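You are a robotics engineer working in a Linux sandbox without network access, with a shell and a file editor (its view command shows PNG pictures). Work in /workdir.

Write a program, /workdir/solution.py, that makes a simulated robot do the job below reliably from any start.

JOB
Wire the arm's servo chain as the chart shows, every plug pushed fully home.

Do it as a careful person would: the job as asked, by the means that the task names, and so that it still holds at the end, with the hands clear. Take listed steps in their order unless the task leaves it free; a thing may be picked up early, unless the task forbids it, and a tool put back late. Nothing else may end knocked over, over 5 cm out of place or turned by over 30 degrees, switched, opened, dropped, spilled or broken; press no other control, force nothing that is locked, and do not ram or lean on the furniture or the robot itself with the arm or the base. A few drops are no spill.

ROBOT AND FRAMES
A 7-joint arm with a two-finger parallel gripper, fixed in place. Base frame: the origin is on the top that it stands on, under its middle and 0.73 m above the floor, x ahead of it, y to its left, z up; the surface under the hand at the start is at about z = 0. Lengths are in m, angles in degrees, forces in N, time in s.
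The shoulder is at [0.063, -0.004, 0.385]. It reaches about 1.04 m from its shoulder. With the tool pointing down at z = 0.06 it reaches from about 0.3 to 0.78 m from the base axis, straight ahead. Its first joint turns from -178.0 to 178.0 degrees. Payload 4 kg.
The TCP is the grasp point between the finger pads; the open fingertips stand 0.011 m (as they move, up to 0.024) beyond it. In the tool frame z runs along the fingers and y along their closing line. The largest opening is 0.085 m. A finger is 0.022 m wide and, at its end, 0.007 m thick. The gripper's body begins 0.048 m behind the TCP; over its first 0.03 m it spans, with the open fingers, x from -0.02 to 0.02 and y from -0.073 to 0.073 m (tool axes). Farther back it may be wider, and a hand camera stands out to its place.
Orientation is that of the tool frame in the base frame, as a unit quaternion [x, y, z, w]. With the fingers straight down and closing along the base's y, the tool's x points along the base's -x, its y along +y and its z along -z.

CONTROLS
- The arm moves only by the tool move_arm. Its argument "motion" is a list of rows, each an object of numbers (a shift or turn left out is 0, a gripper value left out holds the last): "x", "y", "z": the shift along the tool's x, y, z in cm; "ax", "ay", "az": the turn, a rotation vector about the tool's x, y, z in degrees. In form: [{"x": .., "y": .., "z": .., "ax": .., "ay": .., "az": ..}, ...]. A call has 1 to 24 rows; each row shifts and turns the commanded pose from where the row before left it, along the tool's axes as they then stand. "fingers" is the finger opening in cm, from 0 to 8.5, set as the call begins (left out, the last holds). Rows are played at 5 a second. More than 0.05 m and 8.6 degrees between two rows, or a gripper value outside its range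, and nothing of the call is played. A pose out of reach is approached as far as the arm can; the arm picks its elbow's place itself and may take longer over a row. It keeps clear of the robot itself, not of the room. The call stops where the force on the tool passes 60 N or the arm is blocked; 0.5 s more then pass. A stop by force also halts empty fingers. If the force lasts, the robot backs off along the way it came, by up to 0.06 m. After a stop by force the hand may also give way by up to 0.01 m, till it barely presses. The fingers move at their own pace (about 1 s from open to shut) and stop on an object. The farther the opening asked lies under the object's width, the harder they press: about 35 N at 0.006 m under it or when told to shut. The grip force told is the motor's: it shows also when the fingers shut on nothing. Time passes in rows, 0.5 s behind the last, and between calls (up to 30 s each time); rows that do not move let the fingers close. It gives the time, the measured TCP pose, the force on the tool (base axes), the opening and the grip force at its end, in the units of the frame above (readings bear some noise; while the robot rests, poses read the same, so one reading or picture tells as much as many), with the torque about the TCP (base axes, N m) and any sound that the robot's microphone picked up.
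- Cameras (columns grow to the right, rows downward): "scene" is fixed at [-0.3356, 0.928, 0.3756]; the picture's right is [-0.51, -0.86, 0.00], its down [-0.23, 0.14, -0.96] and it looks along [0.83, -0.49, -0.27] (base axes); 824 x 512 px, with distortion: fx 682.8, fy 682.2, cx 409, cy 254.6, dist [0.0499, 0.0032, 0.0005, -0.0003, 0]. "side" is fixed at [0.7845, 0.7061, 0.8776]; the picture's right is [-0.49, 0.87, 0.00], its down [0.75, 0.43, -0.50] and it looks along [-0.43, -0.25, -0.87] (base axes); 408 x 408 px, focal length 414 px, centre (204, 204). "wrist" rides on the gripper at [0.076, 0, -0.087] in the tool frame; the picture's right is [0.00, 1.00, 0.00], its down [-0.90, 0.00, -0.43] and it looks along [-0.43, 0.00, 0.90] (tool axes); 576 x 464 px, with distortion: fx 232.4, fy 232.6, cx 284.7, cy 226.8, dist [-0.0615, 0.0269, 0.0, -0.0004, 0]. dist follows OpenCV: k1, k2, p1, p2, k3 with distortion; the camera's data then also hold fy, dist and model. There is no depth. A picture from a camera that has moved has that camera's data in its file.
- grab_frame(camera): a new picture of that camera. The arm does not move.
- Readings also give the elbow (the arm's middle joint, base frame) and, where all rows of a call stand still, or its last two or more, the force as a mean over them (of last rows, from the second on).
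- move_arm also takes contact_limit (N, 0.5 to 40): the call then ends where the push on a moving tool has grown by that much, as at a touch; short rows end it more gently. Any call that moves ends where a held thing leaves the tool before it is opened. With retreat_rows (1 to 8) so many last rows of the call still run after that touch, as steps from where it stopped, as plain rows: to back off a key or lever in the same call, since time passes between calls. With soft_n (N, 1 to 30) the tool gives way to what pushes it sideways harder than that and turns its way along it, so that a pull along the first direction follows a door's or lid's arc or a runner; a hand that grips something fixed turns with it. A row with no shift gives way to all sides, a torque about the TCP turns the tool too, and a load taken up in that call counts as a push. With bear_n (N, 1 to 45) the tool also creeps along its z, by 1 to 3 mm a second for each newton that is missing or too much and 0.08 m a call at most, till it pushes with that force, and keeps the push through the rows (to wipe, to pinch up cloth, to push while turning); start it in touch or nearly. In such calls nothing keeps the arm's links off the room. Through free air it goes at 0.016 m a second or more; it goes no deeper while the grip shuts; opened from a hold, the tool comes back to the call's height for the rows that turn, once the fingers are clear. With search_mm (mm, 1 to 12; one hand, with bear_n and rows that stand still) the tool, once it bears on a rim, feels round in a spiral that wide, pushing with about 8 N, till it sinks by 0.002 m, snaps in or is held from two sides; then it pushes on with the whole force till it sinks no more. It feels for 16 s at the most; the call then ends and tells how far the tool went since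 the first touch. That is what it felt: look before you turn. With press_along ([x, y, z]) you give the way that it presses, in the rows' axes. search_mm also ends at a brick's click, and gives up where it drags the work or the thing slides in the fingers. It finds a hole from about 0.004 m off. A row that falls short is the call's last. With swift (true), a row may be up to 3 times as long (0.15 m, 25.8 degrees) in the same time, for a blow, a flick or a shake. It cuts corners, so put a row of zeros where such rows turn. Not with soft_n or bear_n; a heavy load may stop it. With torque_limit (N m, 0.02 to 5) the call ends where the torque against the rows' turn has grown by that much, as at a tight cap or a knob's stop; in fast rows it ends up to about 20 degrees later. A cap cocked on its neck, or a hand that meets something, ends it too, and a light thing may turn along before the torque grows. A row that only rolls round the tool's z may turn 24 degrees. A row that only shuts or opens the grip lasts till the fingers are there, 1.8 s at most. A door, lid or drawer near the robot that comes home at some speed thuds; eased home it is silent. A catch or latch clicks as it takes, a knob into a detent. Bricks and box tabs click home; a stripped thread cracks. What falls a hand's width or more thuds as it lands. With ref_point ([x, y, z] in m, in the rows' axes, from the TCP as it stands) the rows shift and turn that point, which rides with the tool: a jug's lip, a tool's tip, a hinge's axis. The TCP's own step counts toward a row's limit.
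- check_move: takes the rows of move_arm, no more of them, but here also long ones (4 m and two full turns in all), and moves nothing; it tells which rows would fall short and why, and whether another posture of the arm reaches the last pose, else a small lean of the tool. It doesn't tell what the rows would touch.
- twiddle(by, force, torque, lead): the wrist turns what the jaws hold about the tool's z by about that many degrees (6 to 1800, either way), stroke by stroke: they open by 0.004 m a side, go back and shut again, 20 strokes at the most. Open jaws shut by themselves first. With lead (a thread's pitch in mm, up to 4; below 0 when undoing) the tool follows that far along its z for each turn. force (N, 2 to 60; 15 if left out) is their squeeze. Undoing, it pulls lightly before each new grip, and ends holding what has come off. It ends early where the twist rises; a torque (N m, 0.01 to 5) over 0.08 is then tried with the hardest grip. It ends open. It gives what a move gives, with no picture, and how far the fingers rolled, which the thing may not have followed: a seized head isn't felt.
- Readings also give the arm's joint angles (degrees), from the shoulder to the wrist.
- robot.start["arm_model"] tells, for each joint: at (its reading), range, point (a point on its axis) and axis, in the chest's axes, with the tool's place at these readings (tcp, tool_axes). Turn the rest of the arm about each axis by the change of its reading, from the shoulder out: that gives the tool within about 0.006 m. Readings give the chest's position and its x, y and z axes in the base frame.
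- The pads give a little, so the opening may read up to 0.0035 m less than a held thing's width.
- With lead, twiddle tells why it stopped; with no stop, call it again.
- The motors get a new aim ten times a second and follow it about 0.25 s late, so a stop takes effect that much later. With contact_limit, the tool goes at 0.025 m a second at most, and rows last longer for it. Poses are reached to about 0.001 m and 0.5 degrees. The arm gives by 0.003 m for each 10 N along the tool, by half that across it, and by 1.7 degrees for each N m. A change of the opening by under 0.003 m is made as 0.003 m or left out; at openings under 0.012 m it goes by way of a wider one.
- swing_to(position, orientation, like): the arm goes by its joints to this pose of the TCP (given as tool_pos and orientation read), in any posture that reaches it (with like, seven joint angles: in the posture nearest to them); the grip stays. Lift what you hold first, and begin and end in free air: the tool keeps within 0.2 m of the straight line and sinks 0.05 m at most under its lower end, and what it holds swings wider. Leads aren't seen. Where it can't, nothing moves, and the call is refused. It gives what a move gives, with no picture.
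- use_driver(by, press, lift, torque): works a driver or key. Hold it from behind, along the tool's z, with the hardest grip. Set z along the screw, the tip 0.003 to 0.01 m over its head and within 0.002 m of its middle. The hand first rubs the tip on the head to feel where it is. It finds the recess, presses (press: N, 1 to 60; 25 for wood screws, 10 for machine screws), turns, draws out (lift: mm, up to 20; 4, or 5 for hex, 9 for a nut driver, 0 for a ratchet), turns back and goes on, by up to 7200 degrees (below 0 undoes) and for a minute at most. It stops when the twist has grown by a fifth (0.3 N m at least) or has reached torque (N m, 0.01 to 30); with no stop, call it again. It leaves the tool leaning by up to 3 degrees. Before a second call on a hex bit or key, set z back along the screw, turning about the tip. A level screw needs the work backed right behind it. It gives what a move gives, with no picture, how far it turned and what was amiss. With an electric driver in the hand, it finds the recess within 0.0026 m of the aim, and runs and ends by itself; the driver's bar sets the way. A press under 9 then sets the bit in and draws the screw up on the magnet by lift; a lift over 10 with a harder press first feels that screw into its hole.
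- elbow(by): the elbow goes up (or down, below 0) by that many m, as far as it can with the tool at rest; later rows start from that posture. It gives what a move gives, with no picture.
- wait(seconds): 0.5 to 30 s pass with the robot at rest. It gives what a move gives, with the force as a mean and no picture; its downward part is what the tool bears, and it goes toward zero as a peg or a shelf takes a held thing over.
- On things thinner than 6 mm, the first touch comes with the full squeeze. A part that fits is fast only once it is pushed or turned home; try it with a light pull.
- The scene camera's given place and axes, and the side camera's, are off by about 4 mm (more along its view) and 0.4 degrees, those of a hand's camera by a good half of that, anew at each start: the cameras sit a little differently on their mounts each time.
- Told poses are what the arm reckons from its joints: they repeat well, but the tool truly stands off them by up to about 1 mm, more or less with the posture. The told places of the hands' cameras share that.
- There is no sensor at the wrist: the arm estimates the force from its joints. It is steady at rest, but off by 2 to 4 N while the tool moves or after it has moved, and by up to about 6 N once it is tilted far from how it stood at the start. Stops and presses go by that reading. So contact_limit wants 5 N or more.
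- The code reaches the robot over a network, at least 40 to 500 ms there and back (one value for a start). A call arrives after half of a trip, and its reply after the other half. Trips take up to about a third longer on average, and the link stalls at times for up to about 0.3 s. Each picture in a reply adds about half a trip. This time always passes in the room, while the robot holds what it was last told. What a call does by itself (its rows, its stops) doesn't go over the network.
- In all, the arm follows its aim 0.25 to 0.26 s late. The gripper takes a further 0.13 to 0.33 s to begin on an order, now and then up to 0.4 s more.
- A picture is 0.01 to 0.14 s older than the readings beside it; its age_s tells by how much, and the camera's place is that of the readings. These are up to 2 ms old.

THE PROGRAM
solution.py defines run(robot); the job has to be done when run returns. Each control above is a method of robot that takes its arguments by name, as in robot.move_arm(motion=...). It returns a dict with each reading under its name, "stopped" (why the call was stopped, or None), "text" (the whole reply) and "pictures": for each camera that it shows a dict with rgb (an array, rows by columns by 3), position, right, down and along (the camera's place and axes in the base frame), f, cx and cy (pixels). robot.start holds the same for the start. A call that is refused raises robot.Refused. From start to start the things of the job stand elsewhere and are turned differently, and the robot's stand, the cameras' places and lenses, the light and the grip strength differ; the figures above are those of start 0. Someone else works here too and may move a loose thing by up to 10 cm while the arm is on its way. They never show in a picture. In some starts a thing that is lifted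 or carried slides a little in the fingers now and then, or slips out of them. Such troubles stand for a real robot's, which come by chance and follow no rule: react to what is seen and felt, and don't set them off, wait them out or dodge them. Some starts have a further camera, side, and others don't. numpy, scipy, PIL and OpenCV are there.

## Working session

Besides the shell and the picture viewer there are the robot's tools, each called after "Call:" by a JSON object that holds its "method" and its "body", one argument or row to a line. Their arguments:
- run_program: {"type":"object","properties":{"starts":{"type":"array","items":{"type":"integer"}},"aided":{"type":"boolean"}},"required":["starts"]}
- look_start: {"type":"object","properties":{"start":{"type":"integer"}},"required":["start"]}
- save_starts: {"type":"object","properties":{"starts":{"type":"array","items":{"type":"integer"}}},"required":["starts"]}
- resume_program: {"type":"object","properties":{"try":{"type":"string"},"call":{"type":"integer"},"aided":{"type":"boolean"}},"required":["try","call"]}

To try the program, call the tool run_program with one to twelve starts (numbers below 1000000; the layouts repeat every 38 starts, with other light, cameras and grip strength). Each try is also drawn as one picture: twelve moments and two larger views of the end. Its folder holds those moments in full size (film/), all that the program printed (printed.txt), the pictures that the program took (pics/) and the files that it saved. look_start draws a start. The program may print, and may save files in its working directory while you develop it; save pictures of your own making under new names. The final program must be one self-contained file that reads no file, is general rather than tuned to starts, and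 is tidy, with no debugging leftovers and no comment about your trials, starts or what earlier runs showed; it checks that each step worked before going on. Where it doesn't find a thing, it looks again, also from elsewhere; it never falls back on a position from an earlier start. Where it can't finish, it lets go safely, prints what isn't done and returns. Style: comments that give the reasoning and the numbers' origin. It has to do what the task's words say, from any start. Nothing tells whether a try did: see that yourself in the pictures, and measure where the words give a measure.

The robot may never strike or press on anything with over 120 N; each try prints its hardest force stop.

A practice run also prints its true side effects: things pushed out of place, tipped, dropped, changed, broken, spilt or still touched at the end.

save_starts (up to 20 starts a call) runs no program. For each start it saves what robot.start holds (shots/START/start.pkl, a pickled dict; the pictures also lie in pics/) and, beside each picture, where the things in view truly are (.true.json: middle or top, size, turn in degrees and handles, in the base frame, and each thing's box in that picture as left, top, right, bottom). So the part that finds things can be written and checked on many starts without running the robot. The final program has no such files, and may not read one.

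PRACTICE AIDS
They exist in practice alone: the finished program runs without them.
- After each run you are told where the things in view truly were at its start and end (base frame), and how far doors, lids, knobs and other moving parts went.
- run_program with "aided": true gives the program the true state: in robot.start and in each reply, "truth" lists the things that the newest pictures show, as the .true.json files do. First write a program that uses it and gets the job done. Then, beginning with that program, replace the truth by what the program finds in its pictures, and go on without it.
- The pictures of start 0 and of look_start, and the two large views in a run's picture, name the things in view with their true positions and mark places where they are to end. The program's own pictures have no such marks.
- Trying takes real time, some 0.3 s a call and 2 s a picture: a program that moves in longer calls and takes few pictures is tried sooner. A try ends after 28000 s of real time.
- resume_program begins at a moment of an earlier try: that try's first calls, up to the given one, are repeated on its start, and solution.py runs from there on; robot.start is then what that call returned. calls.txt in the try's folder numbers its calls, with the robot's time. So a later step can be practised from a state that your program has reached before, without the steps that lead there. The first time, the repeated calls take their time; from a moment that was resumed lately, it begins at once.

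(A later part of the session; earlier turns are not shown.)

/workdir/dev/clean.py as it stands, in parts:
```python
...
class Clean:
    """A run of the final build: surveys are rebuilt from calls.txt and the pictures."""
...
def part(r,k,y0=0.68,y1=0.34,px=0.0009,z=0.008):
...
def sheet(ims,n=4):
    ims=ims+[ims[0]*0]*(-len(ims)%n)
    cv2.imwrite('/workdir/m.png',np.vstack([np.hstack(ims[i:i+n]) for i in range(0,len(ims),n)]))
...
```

Call:
{"method": "run_program", "body": {
  "starts": [179,185,189,224,225,230,267,198,211,214,226,219]
}}

```text
start 179: the program ran to its end; ended at 1034 s after 411 calls; force stops 0; side effects: none; picture: runs/049_start179/film.png
truly, at the start (base frame, m): power lead middle [0.626, 0.026, 0.003]; power plug middle [0.541, -0.036, 0.008], turned 114.0 degrees; power plug middle [0.521, 0.008, 0.008], turned 114.0 degrees; bus lead middle [0.64, 0.13, 0.003]; bus plug middle [0.535, 0.158, 0.008], turned 61.0 degrees; bus plug middle [0.559, 0.199, 0.008], turned 62.0 degrees; bus lead middle [0.613, 0.227, 0.003]; bus plug middle [0.515, 0.27, 0.008], turned 53.0 degrees; bus plug middle [0.543, 0.308, 0.008], turned 53.0 degrees; bus lead middle [0.653, 0.366, 0.003]; bus plug middle [0.546, 0.377, 0.008], turned 71.0 degrees; bus plug middle [0.561, 0.423, 0.008], turned 71.0 degrees; bus lead middle [0.577, 0.471, 0.003]; bus plug middle [0.473, 0.443, 0.008], turned 92.0 degrees; bus plug middle [0.471, 0.491, 0.008], turned 92.0 degrees; target cube middle [0.557, -0.19, 0.016], turned 87.0 degrees
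truly, at the end (base frame, m): power lead middle [0.527, 0.047, 0.022]; power plug middle [0.427, 0.005, 0.042], turned 90.0 degrees; power plug middle [0.428, 0.092, 0.042], turned 87.0 degrees; bus lead middle [0.52, 0.215, 0.024]; bus plug middle [0.425, 0.127, 0.042], turned 90.0 degrees; bus plug middle [0.426, 0.303, 0.042], turned 89.0 degrees; bus lead middle [0.524, 0.268, 0.022]; bus plug middle [0.426, 0.201, 0.042], turned 89.0 degrees; bus plug middle [0.425, 0.337, 0.042], turned 90.0 degrees; bus lead middle [0.522, 0.318, 0.025]; bus plug middle [0.425, 0.235, 0.042], turned 90.0 degrees; bus plug middle [0.426, 0.404, 0.042], turned 87.0 degrees; bus lead middle [0.528, 0.473, 0.022]; bus plug middle [0.425, 0.439, 0.042], turned 90.0 degrees; bus plug middle [0.425, 0.507, 0.042], turned 90.0 degrees; target cube middle [0.381, -0.19, 0.016], turned 105.0 degrees
The chain is wired, all plugs home.

start 185: the program ran to its end; ended at 1364 s after 492 calls; force stops 0; side effects: none; picture: runs/049_start185/film.png
truly, at the start (base frame, m): power lead middle [0.638, 0.529, 0.003]; power plug middle [0.626, 0.424, 0.008], turned 161.0 degrees; power plug middle [0.581, 0.44, 0.008], turned 161.0 degrees; bus lead middle [0.523, 0.476, 0.003]; bus plug middle [0.488, 0.375, 0.008], turned 148.0 degrees; bus plug middle [0.447, 0.4, 0.008], turned 148.0 degrees; bus lead middle [0.378, 0.5, 0.003]; bus plug middle [0.342, 0.399, 0.008], turned 148.0 degrees; bus plug middle [0.301, 0.425, 0.008], turned 148.0 degrees; bus lead middle [0.231, 0.532, 0.003]; bus plug middle [0.205, 0.428, 0.008], turned 153.0 degrees; bus plug middle [0.163, 0.449, 0.008], turned 153.0 degrees; bus lead middle [0.152, 0.623, 0.002]; bus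 plug middle [0.152, 0.515, 0.008], turned 167.0 degrees; bus plug middle [0.105, 0.526, 0.008], turned 167.0 degrees; wiring chart middle [0.388, 0.111, 0.133], turned -168.0 degrees
truly, at the end (base frame, m): power lead middle [0.552, 0.427, 0.022]; power plug middle [0.595, 0.327, 0.042], turned 180.0 degrees; power plug middle [0.507, 0.327, 0.042], turned 179.0 degrees; bus lead middle [0.385, 0.42, 0.025]; bus plug middle [0.473, 0.325, 0.042], turned -180.0 degrees; bus plug middle [0.297, 0.325, 0.042], turned 180.0 degrees; bus lead middle [0.331, 0.424, 0.022]; bus plug middle [0.399, 0.325, 0.042], turned -180.0 degrees; bus plug middle [0.263, 0.325, 0.042], turned 180.0 degrees; bus lead middle [0.281, 0.421, 0.024]; bus plug middle [0.365, 0.325, 0.042], turned -180.0 degrees; bus plug middle [0.195, 0.325, 0.042], turned 180.0 degrees; bus lead middle [0.127, 0.428, 0.022]; bus plug middle [0.161, 0.325, 0.042], turned -180.0 degrees; bus plug middle [0.093, 0.325, 0.042], turned 180.0 degrees; wiring chart middle [0.388, 0.111, 0.133], turned -168.0 degrees
The chain is wired, all plugs home.

start 189: the program ran to its end; ended at 1014 s after 433 calls; force stops 0; side effects: none; picture: runs/049_start189/film.png
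truly, at the start (base frame, m): power lead middle [0.554, 0.564, 0.003]; power plug middle [0.62, 0.481, 0.008], turned -154.0 degrees; power plug middle [0.577, 0.461, 0.008], turned -154.0 degrees; bus lead middle [0.481, 0.48, 0.003]; bus plug middle [0.488, 0.373, 0.008], turned 171.0 degrees; bus plug middle [0.441, 0.381, 0.008], turned 171.0 degrees; bus lead middle [0.344, 0.536, 0.003]; bus plug middle [0.337, 0.428, 0.008], turned 164.0 degrees; bus plug middle [0.291, 0.442, 0.008], turned 164.0 degrees; bus lead middle [0.256, 0.55, 0.003]; bus plug middle [0.245, 0.443, 0.008], turned 161.0 degrees; bus plug middle [0.199, 0.458, 0.008], turned 161.0 degrees; bus lead middle [0.117, 0.611, 0.003]; bus plug middle [0.132, 0.504, 0.008], turned 175.0 degrees; bus plug middle [0.085, 0.508, 0.008], turned 175.0 degrees; wiring chart middle [0.355, 0.125, 0.133], turned -175.0 degrees
truly, at the end (base frame, m): power lead middle [0.551, 0.427, 0.022]; power plug middle [0.595, 0.327, 0.042], turned -180.0 degrees; power plug middle [0.507, 0.328, 0.042], turned 179.0 degrees; bus lead middle [0.384, 0.42, 0.024]; bus plug middle [0.473, 0.326, 0.042], turned -180.0 degrees; bus plug middle [0.297, 0.326, 0.042], turned 180.0 degrees; bus lead middle [0.331, 0.424, 0.022]; bus plug middle [0.399, 0.326, 0.042], turned -180.0 degrees; bus plug middle [0.263, 0.326, 0.042], turned -180.0 degrees; bus lead middle [0.281, 0.421, 0.025]; bus plug middle [0.365, 0.326, 0.042], turned -180.0 degrees; bus plug middle [0.195, 0.326, 0.042], turned 180.0 degrees; bus lead middle [0.138, 0.426, 0.032]; bus plug middle [0.161, 0.326, 0.042], turned -180.0 degrees; bus plug middle [0.093, 0.326, 0.042], turned 180.0 degrees; wiring chart middle [0.355, 0.125, 0.133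], turned -175.0 degrees
Looking again: the cable was caught.
The chain is wired, all plugs home.

start 224: the program ran to its end; ended at 1297 s after 557 calls; force stops 0; side effects: none; picture: runs/049_start224/film.png
truly, at the start (base frame, m): power lead middle [0.646, -0.036, 0.003]; power plug middle [0.545, -0.008, 0.008], turned 61.0 degrees; power plug middle [0.568, 0.035, 0.008], turned 61.0 degrees; bus lead middle [0.634, 0.195, 0.003]; bus plug middle [0.552, 0.125, 0.008], turned 118.0 degrees; bus plug middle [0.53, 0.168, 0.008], turned 118.0 degrees; bus lead middle [0.574, 0.3, 0.003]; bus plug middle [0.468, 0.281, 0.008], turned 87.0 degrees; bus plug middle [0.471, 0.329, 0.008], turned 87.0 degrees; bus lead middle [0.574, 0.467, 0.004]; bus plug middle [0.484, 0.404, 0.008], turned 112.0 degrees; bus plug middle [0.47, 0.45, 0.008], turned 113.0 degrees; bus lead middle [0.622, 0.535, 0.004]; bus plug middle [0.522, 0.516, 0.008], turned 82.0 degrees; bus plug middle [0.514, 0.552, 0.008], turned 96.0 degrees; target cube middle [0.557, -0.19, 0.016], turned 87.0 degrees
truly, at the end (base frame, m): power lead middle [0.527, 0.049, 0.022]; power plug middle [0.427, 0.005, 0.042], turned 90.0 degrees; power plug middle [0.427, 0.093, 0.042], turned 90.0 degrees; bus lead middle [0.52, 0.216, 0.024]; bus plug middle [0.425, 0.127, 0.042], turned 90.0 degrees; bus plug middle [0.425, 0.303, 0.042], turned 90.0 degrees; bus lead middle [0.524, 0.269, 0.022]; bus plug middle [0.425, 0.201, 0.042], turned 90.0 degrees; bus plug middle [0.425, 0.337, 0.042], turned 90.0 degrees; bus lead middle [0.521, 0.32, 0.025]; bus plug middle [0.425, 0.235, 0.042], turned 90.0 degrees; bus plug middle [0.426, 0.405, 0.042], turned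 90.0 degrees; bus lead middle [0.517, 0.447, 0.021]; bus plug middle [0.426, 0.439, 0.042], turned 90.0 degrees; bus plug middle [0.425, 0.507, 0.042], turned 90.0 degrees; target cube middle [0.381, -0.19, 0.016], turned 105.0 degrees
Looking again: the fingers did not close on the lead alone.
Looking again: the fingers did not close on the lead alone.
The chain is wired, all plugs home.

start 225: the program ran to its end; ended at 1375 s after 529 calls; force stops 0; side effects: none; picture: runs/049_start225/film.png
truly, at the start (base frame, m): power lead middle [0.663, 0.091, 0.003]; power plug middle [0.586, 0.018, 0.008], turned 120.0 degrees; power plug middle [0.562, 0.06, 0.008], turned 120.0 degrees; bus lead middle [0.572, 0.092, 0.003]; bus plug middle [0.471, 0.064, 0.008], turned 55.0 degrees; bus plug middle [0.499, 0.103, 0.008], turned 55.0 degrees; bus lead middle [0.565, 0.235, 0.003]; bus plug middle [0.459, 0.216, 0.008], turned 87.0 degrees; bus plug middle [0.461, 0.264, 0.008], turned 87.0 degrees; bus lead middle [0.582, 0.469, 0.004]; bus plug middle [0.49, 0.418, 0.008], turned 104.0 degrees; bus plug middle [0.473, 0.462, 0.008], turned 106.0 degrees; bus lead middle [0.613, 0.51, 0.018]; bus plug middle [0.513, 0.537, 0.009], turned -12.0 degrees; bus plug middle [0.528, 0.572, 0.008], turned 141.0 degrees; target cube middle [0.557, -0.19, 0.016], turned 87.0 degrees
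truly, at the end (base frame, m): power lead middle [0.527, 0.049, 0.023]; power plug middle [0.427, 0.005, 0.042], turned 90.0 degrees; power plug middle [0.427, 0.093, 0.042], turned 90.0 degrees; bus lead middle [0.513, 0.232, 0.024]; bus plug middle [0.425, 0.127, 0.042], turned 90.0 degrees; bus plug middle [0.425, 0.303, 0.042], turned 90.0 degrees; bus lead middle [0.524, 0.269, 0.022]; bus plug middle [0.425, 0.201, 0.042], turned 90.0 degrees; bus plug middle [0.425, 0.337, 0.042], turned 90.0 degrees; bus lead middle [0.521, 0.32, 0.025]; bus plug middle [0.425, 0.235, 0.042], turned 90.0 degrees; bus plug middle [0.425, 0.405, 0.042], turned 90.0 degrees; bus lead middle [0.528, 0.474, 0.022]; bus plug middle [0.426, 0.439, 0.042], turned 91.0 degrees; bus plug middle [0.425, 0.507, 0.042], turned 90.0 degrees; target cube middle [0.381, -0.19, 0.016], turned 105.0 degrees
Looking again: the plug lay on its side.
Looking again: the plug lay on its side.
The chain is wired, all plugs home.

start 230: the program ran to its end; ended at 5293 s after 1455 calls; force stops 0; side effects: none; picture: runs/049_start230/film.png
truly, at the start (base frame, m): power lead middle [0.62, -0.047, 0.003]; power plug middle [0.519, -0.014, 0.008], turned 59.0 degrees; power plug middle [0.544, 0.027, 0.008], turned 59.0 degrees; bus lead middle [0.667, 0.115, 0.003]; bus plug middle [0.562, 0.136, 0.008], turned 66.0 degrees; bus plug middle [0.581, 0.18, 0.008], turned 66.0 degrees; bus lead middle [0.614, 0.325, 0.004]; bus plug middle [0.513, 0.277, 0.008], turned 107.0 degrees; bus plug middle [0.513, 0.319, 0.008], turned 108.0 degrees; bus lead middle [0.587, 0.385, 0.004]; bus plug middle [0.479, 0.392, 0.008], turned 76.0 degrees; bus plug middle [0.493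, 0.432, 0.008], turned 76.0 degrees; bus lead middle [0.659, 0.593, 0.003]; bus plug middle [0.591, 0.509, 0.008], turned 128.0 degrees; bus plug middle [0.562, 0.547, 0.008], turned 128.0 degrees; target cube middle [0.557, -0.19, 0.016], turned 87.0 degrees
truly, at the end (base frame, m): power lead middle [0.527, 0.049, 0.022]; power plug middle [0.427, 0.005, 0.042], turned 90.0 degrees; power plug middle [0.427, 0.093, 0.042], turned 90.0 degrees; bus lead middle [0.519, 0.215, 0.021]; bus plug middle [0.426, 0.127, 0.042], turned 90.0 degrees; bus plug middle [0.426, 0.303, 0.042], turned 90.0 degrees; bus lead middle [0.481, 0.326, 0.036]; bus plug middle [0.426, 0.202, 0.042], turned 94.0 degrees; bus plug middle [0.427, 0.338, 0.042], turned 95.0 degrees; bus lead middle [0.492, 0.428, 0.031]; bus plug middle [0.426, 0.507, 0.042], turned 90.0 degrees; bus plug middle [0.426, 0.439, 0.042], turned 89.0 degrees; bus lead middle [0.515, 0.343, 0.026]; bus plug middle [0.427, 0.236, 0.042], turned 94.0 degrees; bus plug middle [0.426, 0.405, 0.042], turned 90.0 degrees; wiring chart middle [0.246, 0.181, 0.133], turned 88.0 degrees
Looking again: the plug lay on its side.
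Looking again: the fingers did not close on the lead alone.
Looking again: no way to get at the plug.
Looking again: a lead was not found.
Looking again: a lead was not found.
Looking again: the fingers did not close on the lead alone.
Looking again: a lead was not found.
Looking again: the fingers did not close on the lead alone.
Looking again: a lead was not found.
Looking again: a lead was not found.
Looking again: a lead was not found.
Looking again: a lead was not found.
Looking again: a lead was not found.
Looking again: a lead was not found.
Looking again: a lead was not found.
Looking again: a lead was not found.
Looking again: a lead was not found.
Looking again: a lead was not found.
Looking again: a lead was not found.
Looking again: a lead was not found.
Looking again: a lead was not found.
Looking again: a lead was not found.
Looking again: a lead was not found.
Looking again: a lead was not found.
Looking again: a lead was not found.
Looking again: a lead was not found.
Looking again: a lead was not found.
Looking again: a lead was not found.
Looking again: a lead was not found.
Looking again: a lead was not found.
Looking again: a lead was not found.
Looking again: a lead was not found.
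Looking again: a lead was not found.
Not done: the cable of 3 OUT to 4 IN could not be followed from end to end.

start 267: the program ran to its end; ended at 1305 s after 504 calls; force stops 0; side effects: none; picture: runs/049_start267/film.png
truly, at the start (base frame, m): power lead middle [0.605, 0.489, 0.003]; power plug middle [0.575, 0.387, 0.008], turned 150.0 degrees; power plug middle [0.533, 0.411, 0.008], turned 150.0 degrees; bus lead middle [0.439, 0.51, 0.004]; bus plug middle [0.476, 0.409, 0.008], turned -175.0 degrees; bus plug middle [0.426, 0.404, 0.008], turned -171.0 degrees; bus lead middle [0.396, 0.521, 0.004]; bus plug middle [0.37, 0.416, 0.008], turned 151.0 degrees; bus plug middle [0.327, 0.44, 0.008], turned 160.0 degrees; bus lead middle [0.168, 0.523, 0.003]; bus plug middle [0.244, 0.446, 0.008], turned -148.0 degrees; bus plug middle [0.203, 0.421, 0.008], turned -148.0 degrees; bus lead middle [0.08, 0.553, 0.003]; bus plug middle [0.112, 0.451, 0.008], turned -176.0 degrees; bus plug middle [0.064, 0.447, 0.008], turned -176.0 degrees; board spacer middle [-0.135, 0.46, 0.008], turned 90.0 degrees
truly, at the end (base frame, m): power lead middle [0.551, 0.427, 0.022]; power plug middle [0.595, 0.328, 0.042], turned 180.0 degrees; power plug middle [0.507, 0.327, 0.042], turned 180.0 degrees; bus lead middle [0.38, 0.42, 0.026]; bus plug middle [0.473, 0.326, 0.042], turned -180.0 degrees; bus plug middle [0.297, 0.326, 0.042], turned 180.0 degrees; bus lead middle [0.321, 0.41, 0.026]; bus plug middle [0.399, 0.326, 0.042], turned 180.0 degrees; bus plug middle [0.263, 0.326, 0.042], turned -180.0 degrees; bus lead middle [0.28, 0.42, 0.022]; bus plug middle [0.365, 0.326, 0.042], turned -180.0 degrees; bus plug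 middle [0.195, 0.326, 0.042], turned 180.0 degrees; bus lead middle [0.127, 0.428, 0.022]; bus plug middle [0.161, 0.326, 0.042], turned -180.0 degrees; bus plug middle [0.093, 0.325, 0.042], turned -180.0 degrees; target cube middle [0.79, 0.281, 0.016], turned -165.0 degrees
Looking again: the fingers did not close on the lead alone.
Looking again: the fingers did not close on the lead alone.
Looking again: the fingers did not close on the lead alone.
The chain is wired, all plugs home.

start 198: the program ran to its end; ended at 1062 s after 487 calls; force stops 0; side effects: none; picture: runs/049_start198/film.png
truly, at the start (base frame, m): power lead middle [0.576, 0.021, 0.003]; power plug middle [0.472, 0.007, 0.008], turned 85.0 degrees; power plug middle [0.476, 0.054, 0.008], turned 85.0 degrees; bus lead middle [0.616, 0.16, 0.003]; bus plug middle [0.509, 0.157, 0.008], turned 79.0 degrees; bus plug middle [0.518, 0.204, 0.008], turned 79.0 degrees; bus lead middle [0.608, 0.241, 0.003]; bus plug middle [0.502, 0.262, 0.008], turned 66.0 degrees; bus plug middle [0.522, 0.305, 0.008], turned 66.0 degrees; bus lead middle [0.58, 0.438, 0.004]; bus plug middle [0.502, 0.364, 0.008], turned 120.0 degrees; bus plug middle [0.478, 0.405, 0.008], turned 120.0 degrees; bus lead middle [0.634, 0.488, 0.003]; bus plug middle [0.531, 0.46, 0.008], turned 92.0 degrees; bus plug middle [0.529, 0.508, 0.008], turned 92.0 degrees; wiring chart middle [0.243, 0.184, 0.133], turned 93.0 degrees
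truly, at the end (base frame, m): power lead middle [0.527, 0.049, 0.022]; power plug middle [0.427, 0.005, 0.042], turned 90.0 degrees; power plug middle [0.427, 0.093, 0.042], turned 90.0 degrees; bus lead middle [0.52, 0.215, 0.025]; bus plug middle [0.425, 0.127, 0.042], turned 90.0 degrees; bus plug middle [0.426, 0.303, 0.042], turned 90.0 degrees; bus lead middle [0.524, 0.27, 0.022]; bus plug middle [0.426, 0.201, 0.042], turned 90.0 degrees; bus plug middle [0.425, 0.337, 0.042], turned 90.0 degrees; bus lead middle [0.521, 0.319, 0.024]; bus plug middle [0.425, 0.235, 0.042], turned 90.0 degrees; bus plug middle [0.426, 0.405, 0.042], turned 89.0 degrees; bus lead middle [0.527, 0.467, 0.021]; bus plug middle [0.425, 0.439, 0.042], turned 90.0 degrees; bus plug middle [0.425, 0.507, 0.042], turned 90.0 degrees; wiring chart middle [0.243, 0.184, 0.133], turned 93.0 degrees
Looking again: the fingers did not close on the lead alone.
The chain is wired, all plugs home.

start 211: the program ran to its end; ended at 1028 s after 453 calls; force stops 0; side effects: none; picture: runs/049_start211/film.png
truly, at the start (base frame, m): power lead middle [0.578, 0.056, 0.004]; power plug middle [0.489, -0.003, 0.008], turned 111.0 degrees; power plug middle [0.474, 0.04, 0.008], turned 110.0 degrees; bus lead middle [0.609, 0.117, 0.004]; bus plug middle [0.505, 0.127, 0.008], turned 71.0 degrees; bus plug middle [0.514, 0.173, 0.008], turned 72.0 degrees; bus lead middle [0.577, 0.262, 0.003]; bus plug middle [0.47, 0.261, 0.008], turned 77.0 degrees; bus plug middle [0.48, 0.308, 0.008], turned 77.0 degrees; bus lead middle [0.588, 0.49, 0.003]; bus plug middle [0.517, 0.41, 0.008], turned 126.0 degrees; bus plug middle [0.489, 0.449, 0.008], turned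 126.0 degrees; bus lead middle [0.595, 0.59, 0.003]; bus plug middle [0.503, 0.534, 0.008], turned 108.0 degrees; bus plug middle [0.488, 0.58, 0.008], turned 108.0 degrees; wiring chart middle [0.208, 0.3, 0.133], turned 91.0 degrees
truly, at the end (base frame, m): power lead middle [0.527, 0.052, 0.022]; power plug middle [0.427, 0.005, 0.042], turned 90.0 degrees; power plug middle [0.427, 0.093, 0.042], turned 90.0 degrees; bus lead middle [0.521, 0.216, 0.026]; bus plug middle [0.426, 0.127, 0.042], turned 90.0 degrees; bus plug middle [0.426, 0.303, 0.042], turned 90.0 degrees; bus lead middle [0.524, 0.269, 0.022]; bus plug middle [0.426, 0.201, 0.042], turned 89.0 degrees; bus plug middle [0.425, 0.337, 0.042], turned 90.0 degrees; bus lead middle [0.521, 0.319, 0.024]; bus plug middle [0.425, 0.235, 0.042], turned 90.0 degrees; bus plug middle [0.425, 0.405, 0.042], turned 90.0 degrees; bus lead middle [0.528, 0.472, 0.023]; bus plug middle [0.426, 0.439, 0.042], turned 90.0 degrees; bus plug middle [0.425, 0.507, 0.042], turned 90.0 degrees; target cube middle [0.381, -0.19, 0.016], turned 105.0 degrees
The chain is wired, all plugs home.

start 214: the program ran to its end; ended at 1044 s after 454 calls; force stops 0; side effects: none; picture: runs/049_start214/film.png
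truly, at the start (base frame, m): power lead middle [0.574, 0.308, 0.004]; power plug middle [0.532, 0.209, 0.008], turned 143.0 degrees; power plug middle [0.495, 0.241, 0.008], turned 144.0 degrees; bus lead middle [0.526, 0.365, 0.005]; bus plug middle [0.434, 0.312, 0.008], turned 109.0 degrees; bus plug middle [0.418, 0.358, 0.008], turned 106.0 degrees; bus lead middle [0.406, 0.425, 0.003]; bus plug middle [0.322, 0.358, 0.008], turned 116.0 degrees; bus plug middle [0.301, 0.402, 0.008], turned 116.0 degrees; bus lead middle [0.343, 0.598, 0.003]; bus plug middle [0.278, 0.513, 0.008], turned 130.0 degrees; bus plug middle [0.247, 0.55, 0.008], turned 130.0 degrees; bus lead middle [0.162, 0.63, 0.003]; bus plug middle [0.105, 0.539, 0.008], turned 135.0 degrees; bus plug middle [0.071, 0.573, 0.008], turned 135.0 degrees; target cube middle [0.607, 0.056, 0.016], turned 141.0 degrees
truly, at the end (base frame, m): power lead middle [0.48, 0.266, 0.022]; power plug middle [0.44, 0.164, 0.042], turned 135.0 degrees; power plug middle [0.378, 0.226, 0.042], turned 135.0 degrees; bus lead middle [0.358, 0.379, 0.026]; bus plug middle [0.353, 0.249, 0.042], turned 135.0 degrees; bus plug middle [0.228, 0.373, 0.042], turned 134.0 degrees; bus lead middle [0.322, 0.419, 0.022]; bus plug middle [0.3, 0.301, 0.042], turned 135.0 degrees; bus plug middle [0.204, 0.398, 0.042], turned 135.0 degrees; bus lead middle [0.284, 0.453, 0.024]; bus plug middle [0.276, 0.325, 0.042], turned 135.0 degrees; bus plug middle [0.156, 0.446, 0.042], turned 134.0 degrees; bus lead middle [0.181, 0.566, 0.022]; bus plug middle [0.132, 0.47, 0.042], turned 135.0 degrees; bus plug middle [0.084, 0.518, 0.042], turned 135.0 degrees; wiring chart middle [0.134, 0.204, 0.133], turned 139.0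 degrees
Looking again: the fingers did not close on the lead alone.
The chain is wired, all plugs home.

start 226: the program ran to its end; ended at 952 s after 416 calls; force stops 0; side effects: none; picture: runs/049_start226/film.png
truly, at the start (base frame, m): power lead middle [0.629, -0.009, 0.003]; power plug middle [0.529, 0.025, 0.008], turned 58.0 degrees; power plug middle [0.554, 0.066, 0.008], turned 58.0 degrees; bus lead middle [0.568, 0.099, 0.003]; bus plug middle [0.46, 0.077, 0.008], turned 78.0 degrees; bus plug middle [0.47, 0.124, 0.008], turned 78.0 degrees; bus lead middle [0.579, 0.303, 0.004]; bus plug middle [0.479, 0.261, 0.008], turned 99.0 degrees; bus plug middle [0.472, 0.309, 0.008], turned 100.0 degrees; bus lead middle [0.642, 0.32, 0.003]; bus plug middle [0.547, 0.368, 0.008], turned 49.0 degrees; bus plug middle [0.577, 0.407, 0.008], turned 51.0 degrees; bus lead middle [0.578, 0.508, 0.003]; bus plug middle [0.477, 0.544, 0.008], turned 57.0 degrees; bus plug middle [0.503, 0.585, 0.008], turned 57.0 degrees; wiring chart middle [0.254, 0.207, 0.133], turned 90.0 degrees
truly, at the end (base frame, m): power lead middle [0.527, 0.048, 0.022]; power plug middle [0.427, 0.005, 0.042], turned 90.0 degrees; power plug middle [0.427, 0.092, 0.042], turned 88.0 degrees; bus lead middle [0.519, 0.222, 0.025]; bus plug middle [0.425, 0.127, 0.042], turned 90.0 degrees; bus plug middle [0.426, 0.303, 0.042], turned 89.0 degrees; bus lead middle [0.524, 0.268, 0.022]; bus plug middle [0.426, 0.201, 0.042], turned 90.0 degrees; bus plug middle [0.425, 0.337, 0.042], turned 90.0 degrees; bus lead middle [0.52, 0.319, 0.022]; bus plug middle [0.426, 0.235, 0.042], turned 90.0 degrees; bus plug middle [0.426, 0.405, 0.042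], turned 90.0 degrees; bus lead middle [0.528, 0.472, 0.023]; bus plug middle [0.425, 0.439, 0.042], turned 90.0 degrees; bus plug middle [0.426, 0.507, 0.042], turned 90.0 degrees; wiring chart middle [0.254, 0.207, 0.133], turned 90.0 degrees
The chain is wired, all plugs home.

start 219: the program ran to its end; ended at 1003 s after 441 calls; force stops 0; side effects: none; picture: runs/049_start219/film.png
truly, at the start (base frame, m): power lead middle [0.537, 0.701, 0.003]; power plug middle [0.571, 0.603, 0.008], turned 180.0 degrees; power plug middle [0.521, 0.595, 0.008], turned -172.0 degrees; bus lead middle [0.526, 0.611, 0.003]; bus plug middle [0.521, 0.503, 0.008], turned 164.0 degrees; bus plug middle [0.475, 0.516, 0.008], turned 165.0 degrees; bus lead middle [0.312, 0.599, 0.003]; bus plug middle [0.339, 0.506, 0.008], turned -160.0 degrees; bus plug middle [0.294, 0.489, 0.008], turned -160.0 degrees; bus lead middle [0.269, 0.664, 0.003]; bus plug middle [0.256, 0.557, 0.008], turned 160.0 degrees; bus plug middle [0.211, 0.573, 0.008], turned 160.0 degrees; bus lead middle [0.164, 0.565, 0.003]; bus plug middle [0.198, 0.463, 0.008], turned -174.0 degrees; bus plug middle [0.151, 0.459, 0.008], turned -174.0 degrees; wiring chart middle [0.414, 0.226, 0.133], turned 173.0 degrees
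truly, at the end (base frame, m): power lead middle [0.551, 0.527, 0.022]; power plug middle [0.595, 0.428, 0.042], turned -180.0 degrees; power plug middle [0.507, 0.427, 0.042], turned 180.0 degrees; bus lead middle [0.391, 0.52, 0.025]; bus plug middle [0.473, 0.426, 0.042], turned -180.0 degrees; bus plug middle [0.297, 0.426, 0.042], turned 180.0 degrees; bus lead middle [0.345, 0.521, 0.021]; bus plug middle [0.399, 0.426, 0.042], turned -180.0 degrees; bus plug middle [0.263, 0.426, 0.042], turned 180.0 degrees; bus lead middle [0.28, 0.521, 0.023]; bus plug middle [0.365, 0.426, 0.042], turned -180.0 degrees; bus plug middle [0.195, 0.426, 0.042], turned 180.0 degrees; bus lead middle [0.127, 0.528, 0.022]; bus plug middle [0.161, 0.426, 0.042], turned -180.0 degrees; bus plug middle [0.093, 0.426, 0.042], turned -180.0 degrees; wiring chart middle [0.414, 0.226, 0.133], turned 173.0 degrees
The chain is wired, all plugs home.
```

View /workdir/runs/049_start230/film.png

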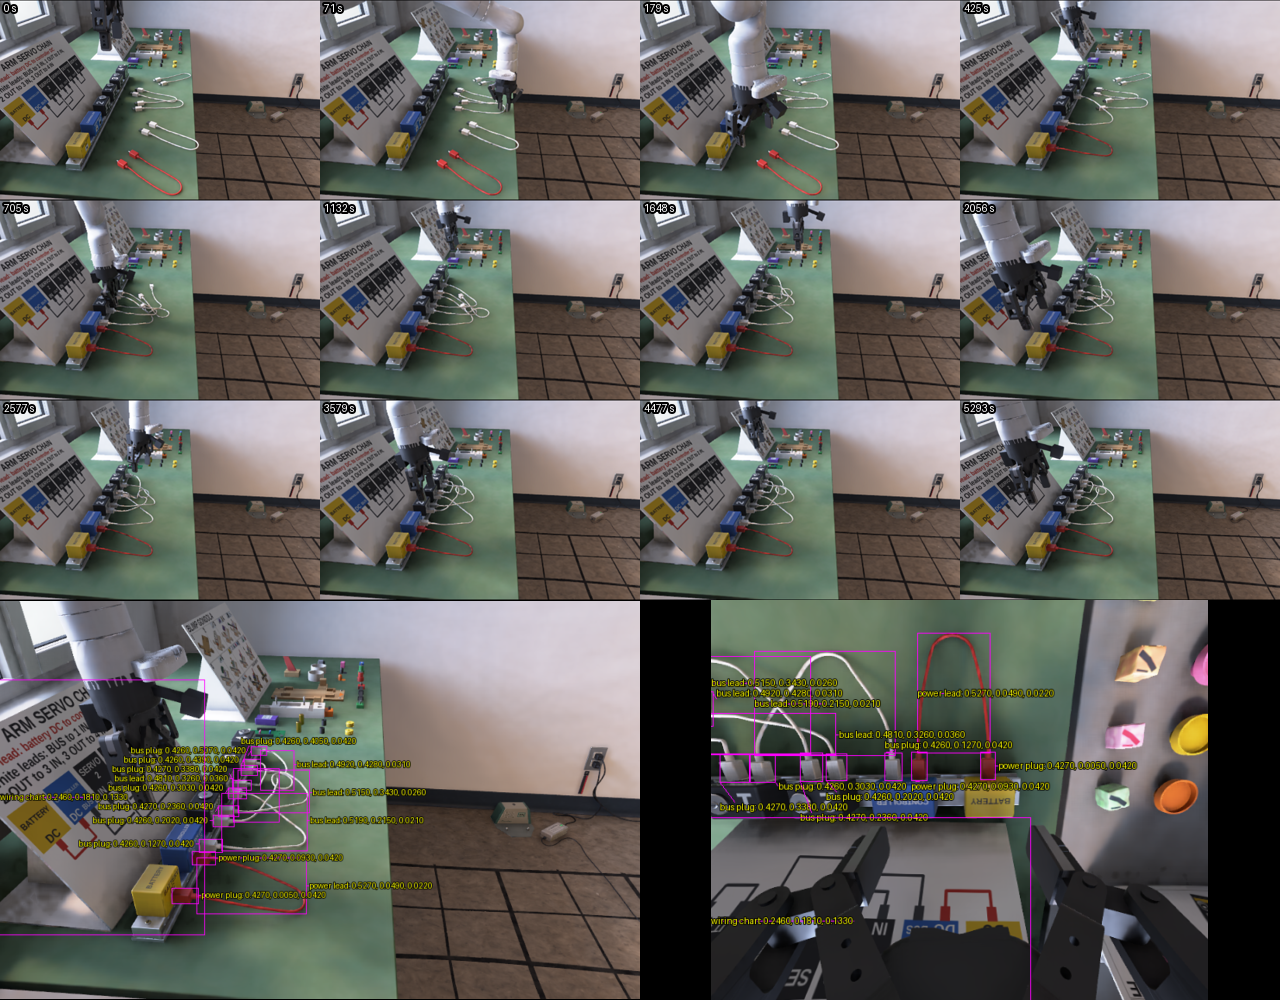

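```bash
cd /workdir && ls runs/049_start230 && ls runs/049_start230/pics | wc -l && ls runs/049_start230/pics | tail -12 && tail -30 runs/049_start230/calls.txt | cut -c1-200; ls -la --time-style=full-iso -d runs/049_start*; cat dev/clean.py
```

```text
calls.txt
film
film.png
pics
printed.txt
solution.py
1242
989_wrist.json
989_wrist.png
991_wrist.json
991_wrist.png
993_wrist.json
993_wrist.png
995_wrist.json
995_wrist.png
997_wrist.json
997_wrist.png
999_wrist.json
999_wrist.png
1426 5200.6 s move_arm
1427 5200.7 s grab_frame
1428 5203.2 s move_arm
1429 5203.3 s grab_frame
1430 5206.1 s move_arm
1431 5206.2 s grab_frame
1432 5208.1 s move_arm
1433 5208.2 s grab_frame
1434 5210.1 s move_arm
1435 5210.2 s grab_frame
1436 5241.7 s move_arm
1437 5241.8 s grab_frame
1438 5244.4 s move_arm
1439 5244.5 s grab_frame
1440 5247.2 s move_arm
1441 5247.3 s grab_frame
1442 5249.3 s move_arm
1443 5249.4 s grab_frame
1444 5251.4 s move_arm
1445 5251.6 s grab_frame
1446 5282.8 s move_arm
1447 5282.9 s grab_frame
1448 5284.8 s move_arm
1449 5284.9 s grab_frame
1450 5287.6 s move_arm
1451 5287.7 s grab_frame
1452 5290.3 s move_arm
1453 5290.4 s grab_frame
1454 5293.1 s move_arm
1455 5293.2 s grab_frame
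drwxr-xr-x 4 agent agent 4096 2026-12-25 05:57:02.284489846 +0000 runs/049_start179
drwxr-xr-x 4 agent agent 4096 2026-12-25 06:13:03.148446694 +0000 runs/049_start185
drwxr-xr-x 4 agent agent 4096 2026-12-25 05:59:17.724483763 +0000 runs/049_start189
drwxr-xr-x 4 agent agent 4096 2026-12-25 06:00:09.716481428 +0000 runs/049_start198
drwxr-xr-x 4 agent agent 4096 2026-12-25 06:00:32.868480388 +0000 runs/049_start211
drwxr-xr-x 4 agent agent 4096 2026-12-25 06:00:32.924480386 +0000 runs/049_start214
drwxr-xr-x 4 agent agent 4096 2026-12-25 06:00:00.268481852 +0000 runs/049_start219
drwxr-xr-x 4 agent agent 4096 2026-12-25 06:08:52.744457940 +0000 runs/049_start224
drwxr-xr-x 4 agent agent 4096 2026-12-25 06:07:52.116460662 +0000 runs/049_start225
drwxr-xr-x 4 agent agent 4096 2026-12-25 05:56:58.476490017 +0000 runs/049_start226
drwxr-xr-x 4 agent agent 4096 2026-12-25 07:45:56.380196407 +0000 runs/049_start230
drwxr-xr-x 4 agent agent 4096 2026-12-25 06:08:14.736459646 +0000 runs/049_start267
from lib import *
import re
from top import top
class Clean:
    """A run of the final build: surveys are rebuilt from calls.txt and the pictures."""
    def __init__(s,name):
        s.d=f'/workdir/runs/{name}'
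        s.files=[f for f in sorted(glob.glob(s.d+'/pics/*_wrist.png'),key=lambda f:int(os.path.basename(f).split('_')[0])) if not os.path.basename(f).startswith('000')]
        L=[l.split() for l in open(s.d+'/calls.txt')]
        s.code=''.join({'move_arm':'m','grab_frame':'G','elbow':'e'}[l[3]] for l in L)
        s.call=[i+1 for i,c in enumerate(s.code) if c=='G']
        cache=s.d+'/frame.pkl'
        if not os.path.exists(cache):
            rough=find_rail([View(s.pic(0))],0.4)
            pickle.dump(measure_rail([s.pic(i) for i in range(1,6)],rough),open(cache,'wb'))
        s.frame,s.mount=pickle.load(open(cache,'rb'))
        high=[i for i in range(6,len(s.files)) if s.meta(i)['position'][2]>0.262]
        s.surveys=[];cur=[]
        for i in high:
            if cur and s.call[i]-s.call[cur[-1]]>3: s.surveys.append(cur);cur=[]
            cur.append(i)
        s.surveys.append(cur)
        s.surveys=[dict(pics=(c[0],c[-1]+1),leads=[]) for c in s.surveys if len(c)>=5]
    def meta(s,i): return json.load(open(s.files[i][:-3]+'json'))
    def pic(s,i): return dict(s.meta(i),rgb=cv2.imread(s.files[i])[...,::-1].copy())
    def view(s,i): return View(s.pic(i),s.frame,s.mount)
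    def views(s,k): return [s.view(i) for i in range(*s.surveys[k]['pics'])]
def part(r,k,y0=0.68,y1=0.34,px=0.0009,z=0.008):
    vs=r.views(k)[:5]
    xs=np.arange(0.30,-0.0,-px); ys=np.arange(y0,y1,-px)
    P=plane((0,0,z),(0,1,0),(1,0,0),ys,xs)
    best=np.full(P.shape[:2],9.); im=np.zeros(P.shape[:2]+(3,),np.float32)
    for v in vs:
        d=np.linalg.norm(P[...,:2]-(v.position[:2]+(0.06,0)),axis=-1)+9*(v.sample(v.clear,P)<0.99)
        m=d<best; im[m]=v.sample(v.rgb,P)[m]; best[m]=d[m]
    im=np.ascontiguousarray(np.clip(im[...,::-1],0,255).astype(np.uint8))
    cols=[(0,255,255),(255,0,0),(255,0,255),(0,140,255),(255,255,0),(0,255,0)]
    for (pl,cab,c),col in zip(r.surveys[k]['leads'],cols):
        for q in cab[::2]: cv2.circle(im,(int((y0-q[1])/px),int((0.30-q[0])/px)),1,col,-1)
    cv2.putText(im,'s%d'%k,(5,20),0,0.6,(0,255,255),2)
    return im
def sheet(ims,n=4):
    ims=ims+[ims[0]*0]*(-len(ims)%n)
    cv2.imwrite('/workdir/m.png',np.vstack([np.hstack(ims[i:i+n]) for i in range(0,len(ims),n)]))
if __name__=='__main__':
    r=Clean(sys.argv[1]); print([(k,s['pics'],r.call[s['pics'][1]-1]) for k,s in enumerate(r.surveys)])
    sheet([part(r,int(k),float(sys.argv[2]),float(sys.argv[2])-0.34) for k in sys.argv[3:]])
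```

```bash
cd /workdir/dev && timeout 300 python - <<'E'
from clean import *
r=Clean('049_start230')
print([(k,s['pics'],r.call[s['pics'][1]-1]) for k,s in enumerate(r.surveys)])
n=len(r.surveys)
ks=[0,3,4,5,6,7,8,9,10,11,12,n-1]
sheet([part(r,k,0.60,0.10,px=0.0013) for k in ks],n=3)
E
```

```text
[(0, (6, 11), 24), (1, (11, 16), 42), (2, (16, 21), 60), (3, (23, 28), 86), (4, (30, 35), 112), (5, (37, 42), 138), (6, (44, 49), 164), (7, (51, 56), 190), (8, (58, 63), 217), (9, (72, 87), 285), (10, (89, 104), 332), (11, (104, 159), 451), (12, (159, 174), 490), (13, (176, 191), 537), (14, (191, 206), 576), (15, (206, 226), 624), (16, (226, 236), 652), (17, (236, 261), 711), (18, (261, 276), 750), (19, (276, 291), 789), (20, (293, 618), 1455)]
```

```bash
cd /workdir && ls src && grep -n "^def \|^class \|    def " solution.py | sed -n 1,200p | tail -75
```

```text
a_head.py
b_view.py
c_rail.py
d_plugs.py
e_arm.py
f_plan.py
g_job.py
939:    def withdraw(self):
945:    def hears(self, sound):
948:    def picture(self):
951:    def look(self):
974:class Grasp:
982:    def way_in(self):
986:    def leans_far(self, plug):
994:def by_cost(choice):
998:def hand_pose(point, yaw, pitch, roll, opening):
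1007:def fingertips(pose):
1011:def plug_points(plug):
1019:def crowding(gap):
1024:class Surroundings:
1027:    def __init__(self, plugs, leads, *own):
1038:    def room_for(self, points):
1043:    def cables_along(self, start, end, reach):
1048:    def hard_gap(self, pose, opening):
1056:    def cable_gap(self, pose, opening, over=-np.inf, under=np.inf, astride=np.inf):
1069:    def entered(self, arm, grasp, top, to_shift=False):
1091:    def side_entries(self, arm, grasp, top, to_shift):
1111:    def over_nose(self, plug, moved):
1118:    def carry_height(self, start, end):
1124:def home_point(socket):
1129:def seated_plug(colour, socket, roll=0.0):
1133:def seat_pose(arm, around, plug, hold, socket):
1149:def rocked(seat, pivot, pitch):
1156:def plan_pick(arm, around, plug, socket):
1178:def cable_place(cable, step, cost):
1184:def holds_for_drag(arm, around, places):
1205:def free_places(arm, around, lead, plug):
1230:def carried_to(hold, plug, moved):
1237:def plan_shift(arm, around, lead, plug, places, lift=0.0):
1259:def plan_unhooking(arm, plugs, leads, plug):
1286:def plan_swing(arm, around, lead):
1291:    def swung(points, angle):
1321:def plan_squaring(arm, around, seat, socket):
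1339:class Retry(Exception):
1343:def read_rail(arm, rough, side):
1360:def locate_rail(arm):
1390:def connections(numbers):
1401:def socket_ends(lead, sockets):
1411:def left_behind(mate, socket):
1423:class Seat:
1431:    def looks_home(self):
1436:class Job:
1448:    def __init__(self, arm, chart):
1460:    def survey(self):
1490:    def check_seats(self, evidence):
1502:    def mismatched(self, leads):
1510:    def around(self, *own):
1513:    def look_closely(self, plug, pose):
1532:    def hover(self, grasp):
1537:    def take(self, grasp):
1551:    def expect_plug(self, otherwise):
1557:    def let_go(self, opening, *way_out):
1578:    def lay_aside(self, grasp, end, lift):
1586:    def shift(self, lead, plug):
1609:    def plug_in(self, lead, seen, socket):
1658:    def turn_over(self, lead, plug, hold, way_out):
1676:    def push_home(self, seat, socket, colour, around):
1703:    def square_up(self, seat, socket, around):
1722:    def press(self, seat, gap, rim=np.inf):
1749:    def press_afresh(self, seat, gap):
1758:    def take_seated(self, seat):
1767:    def push_again(self, seat):
1774:    def pull_out(self, seat):
1786:    def open_ends(self):
1804:    def next_swing(self):
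1822:    def next_move(self):
1829:        def effort(around, plug, socket):
1864:    def faults(self):
1876:    def disturbed(self):
1879:    def step(self):
1900:    def work(self):
1913:def run(robot):
```

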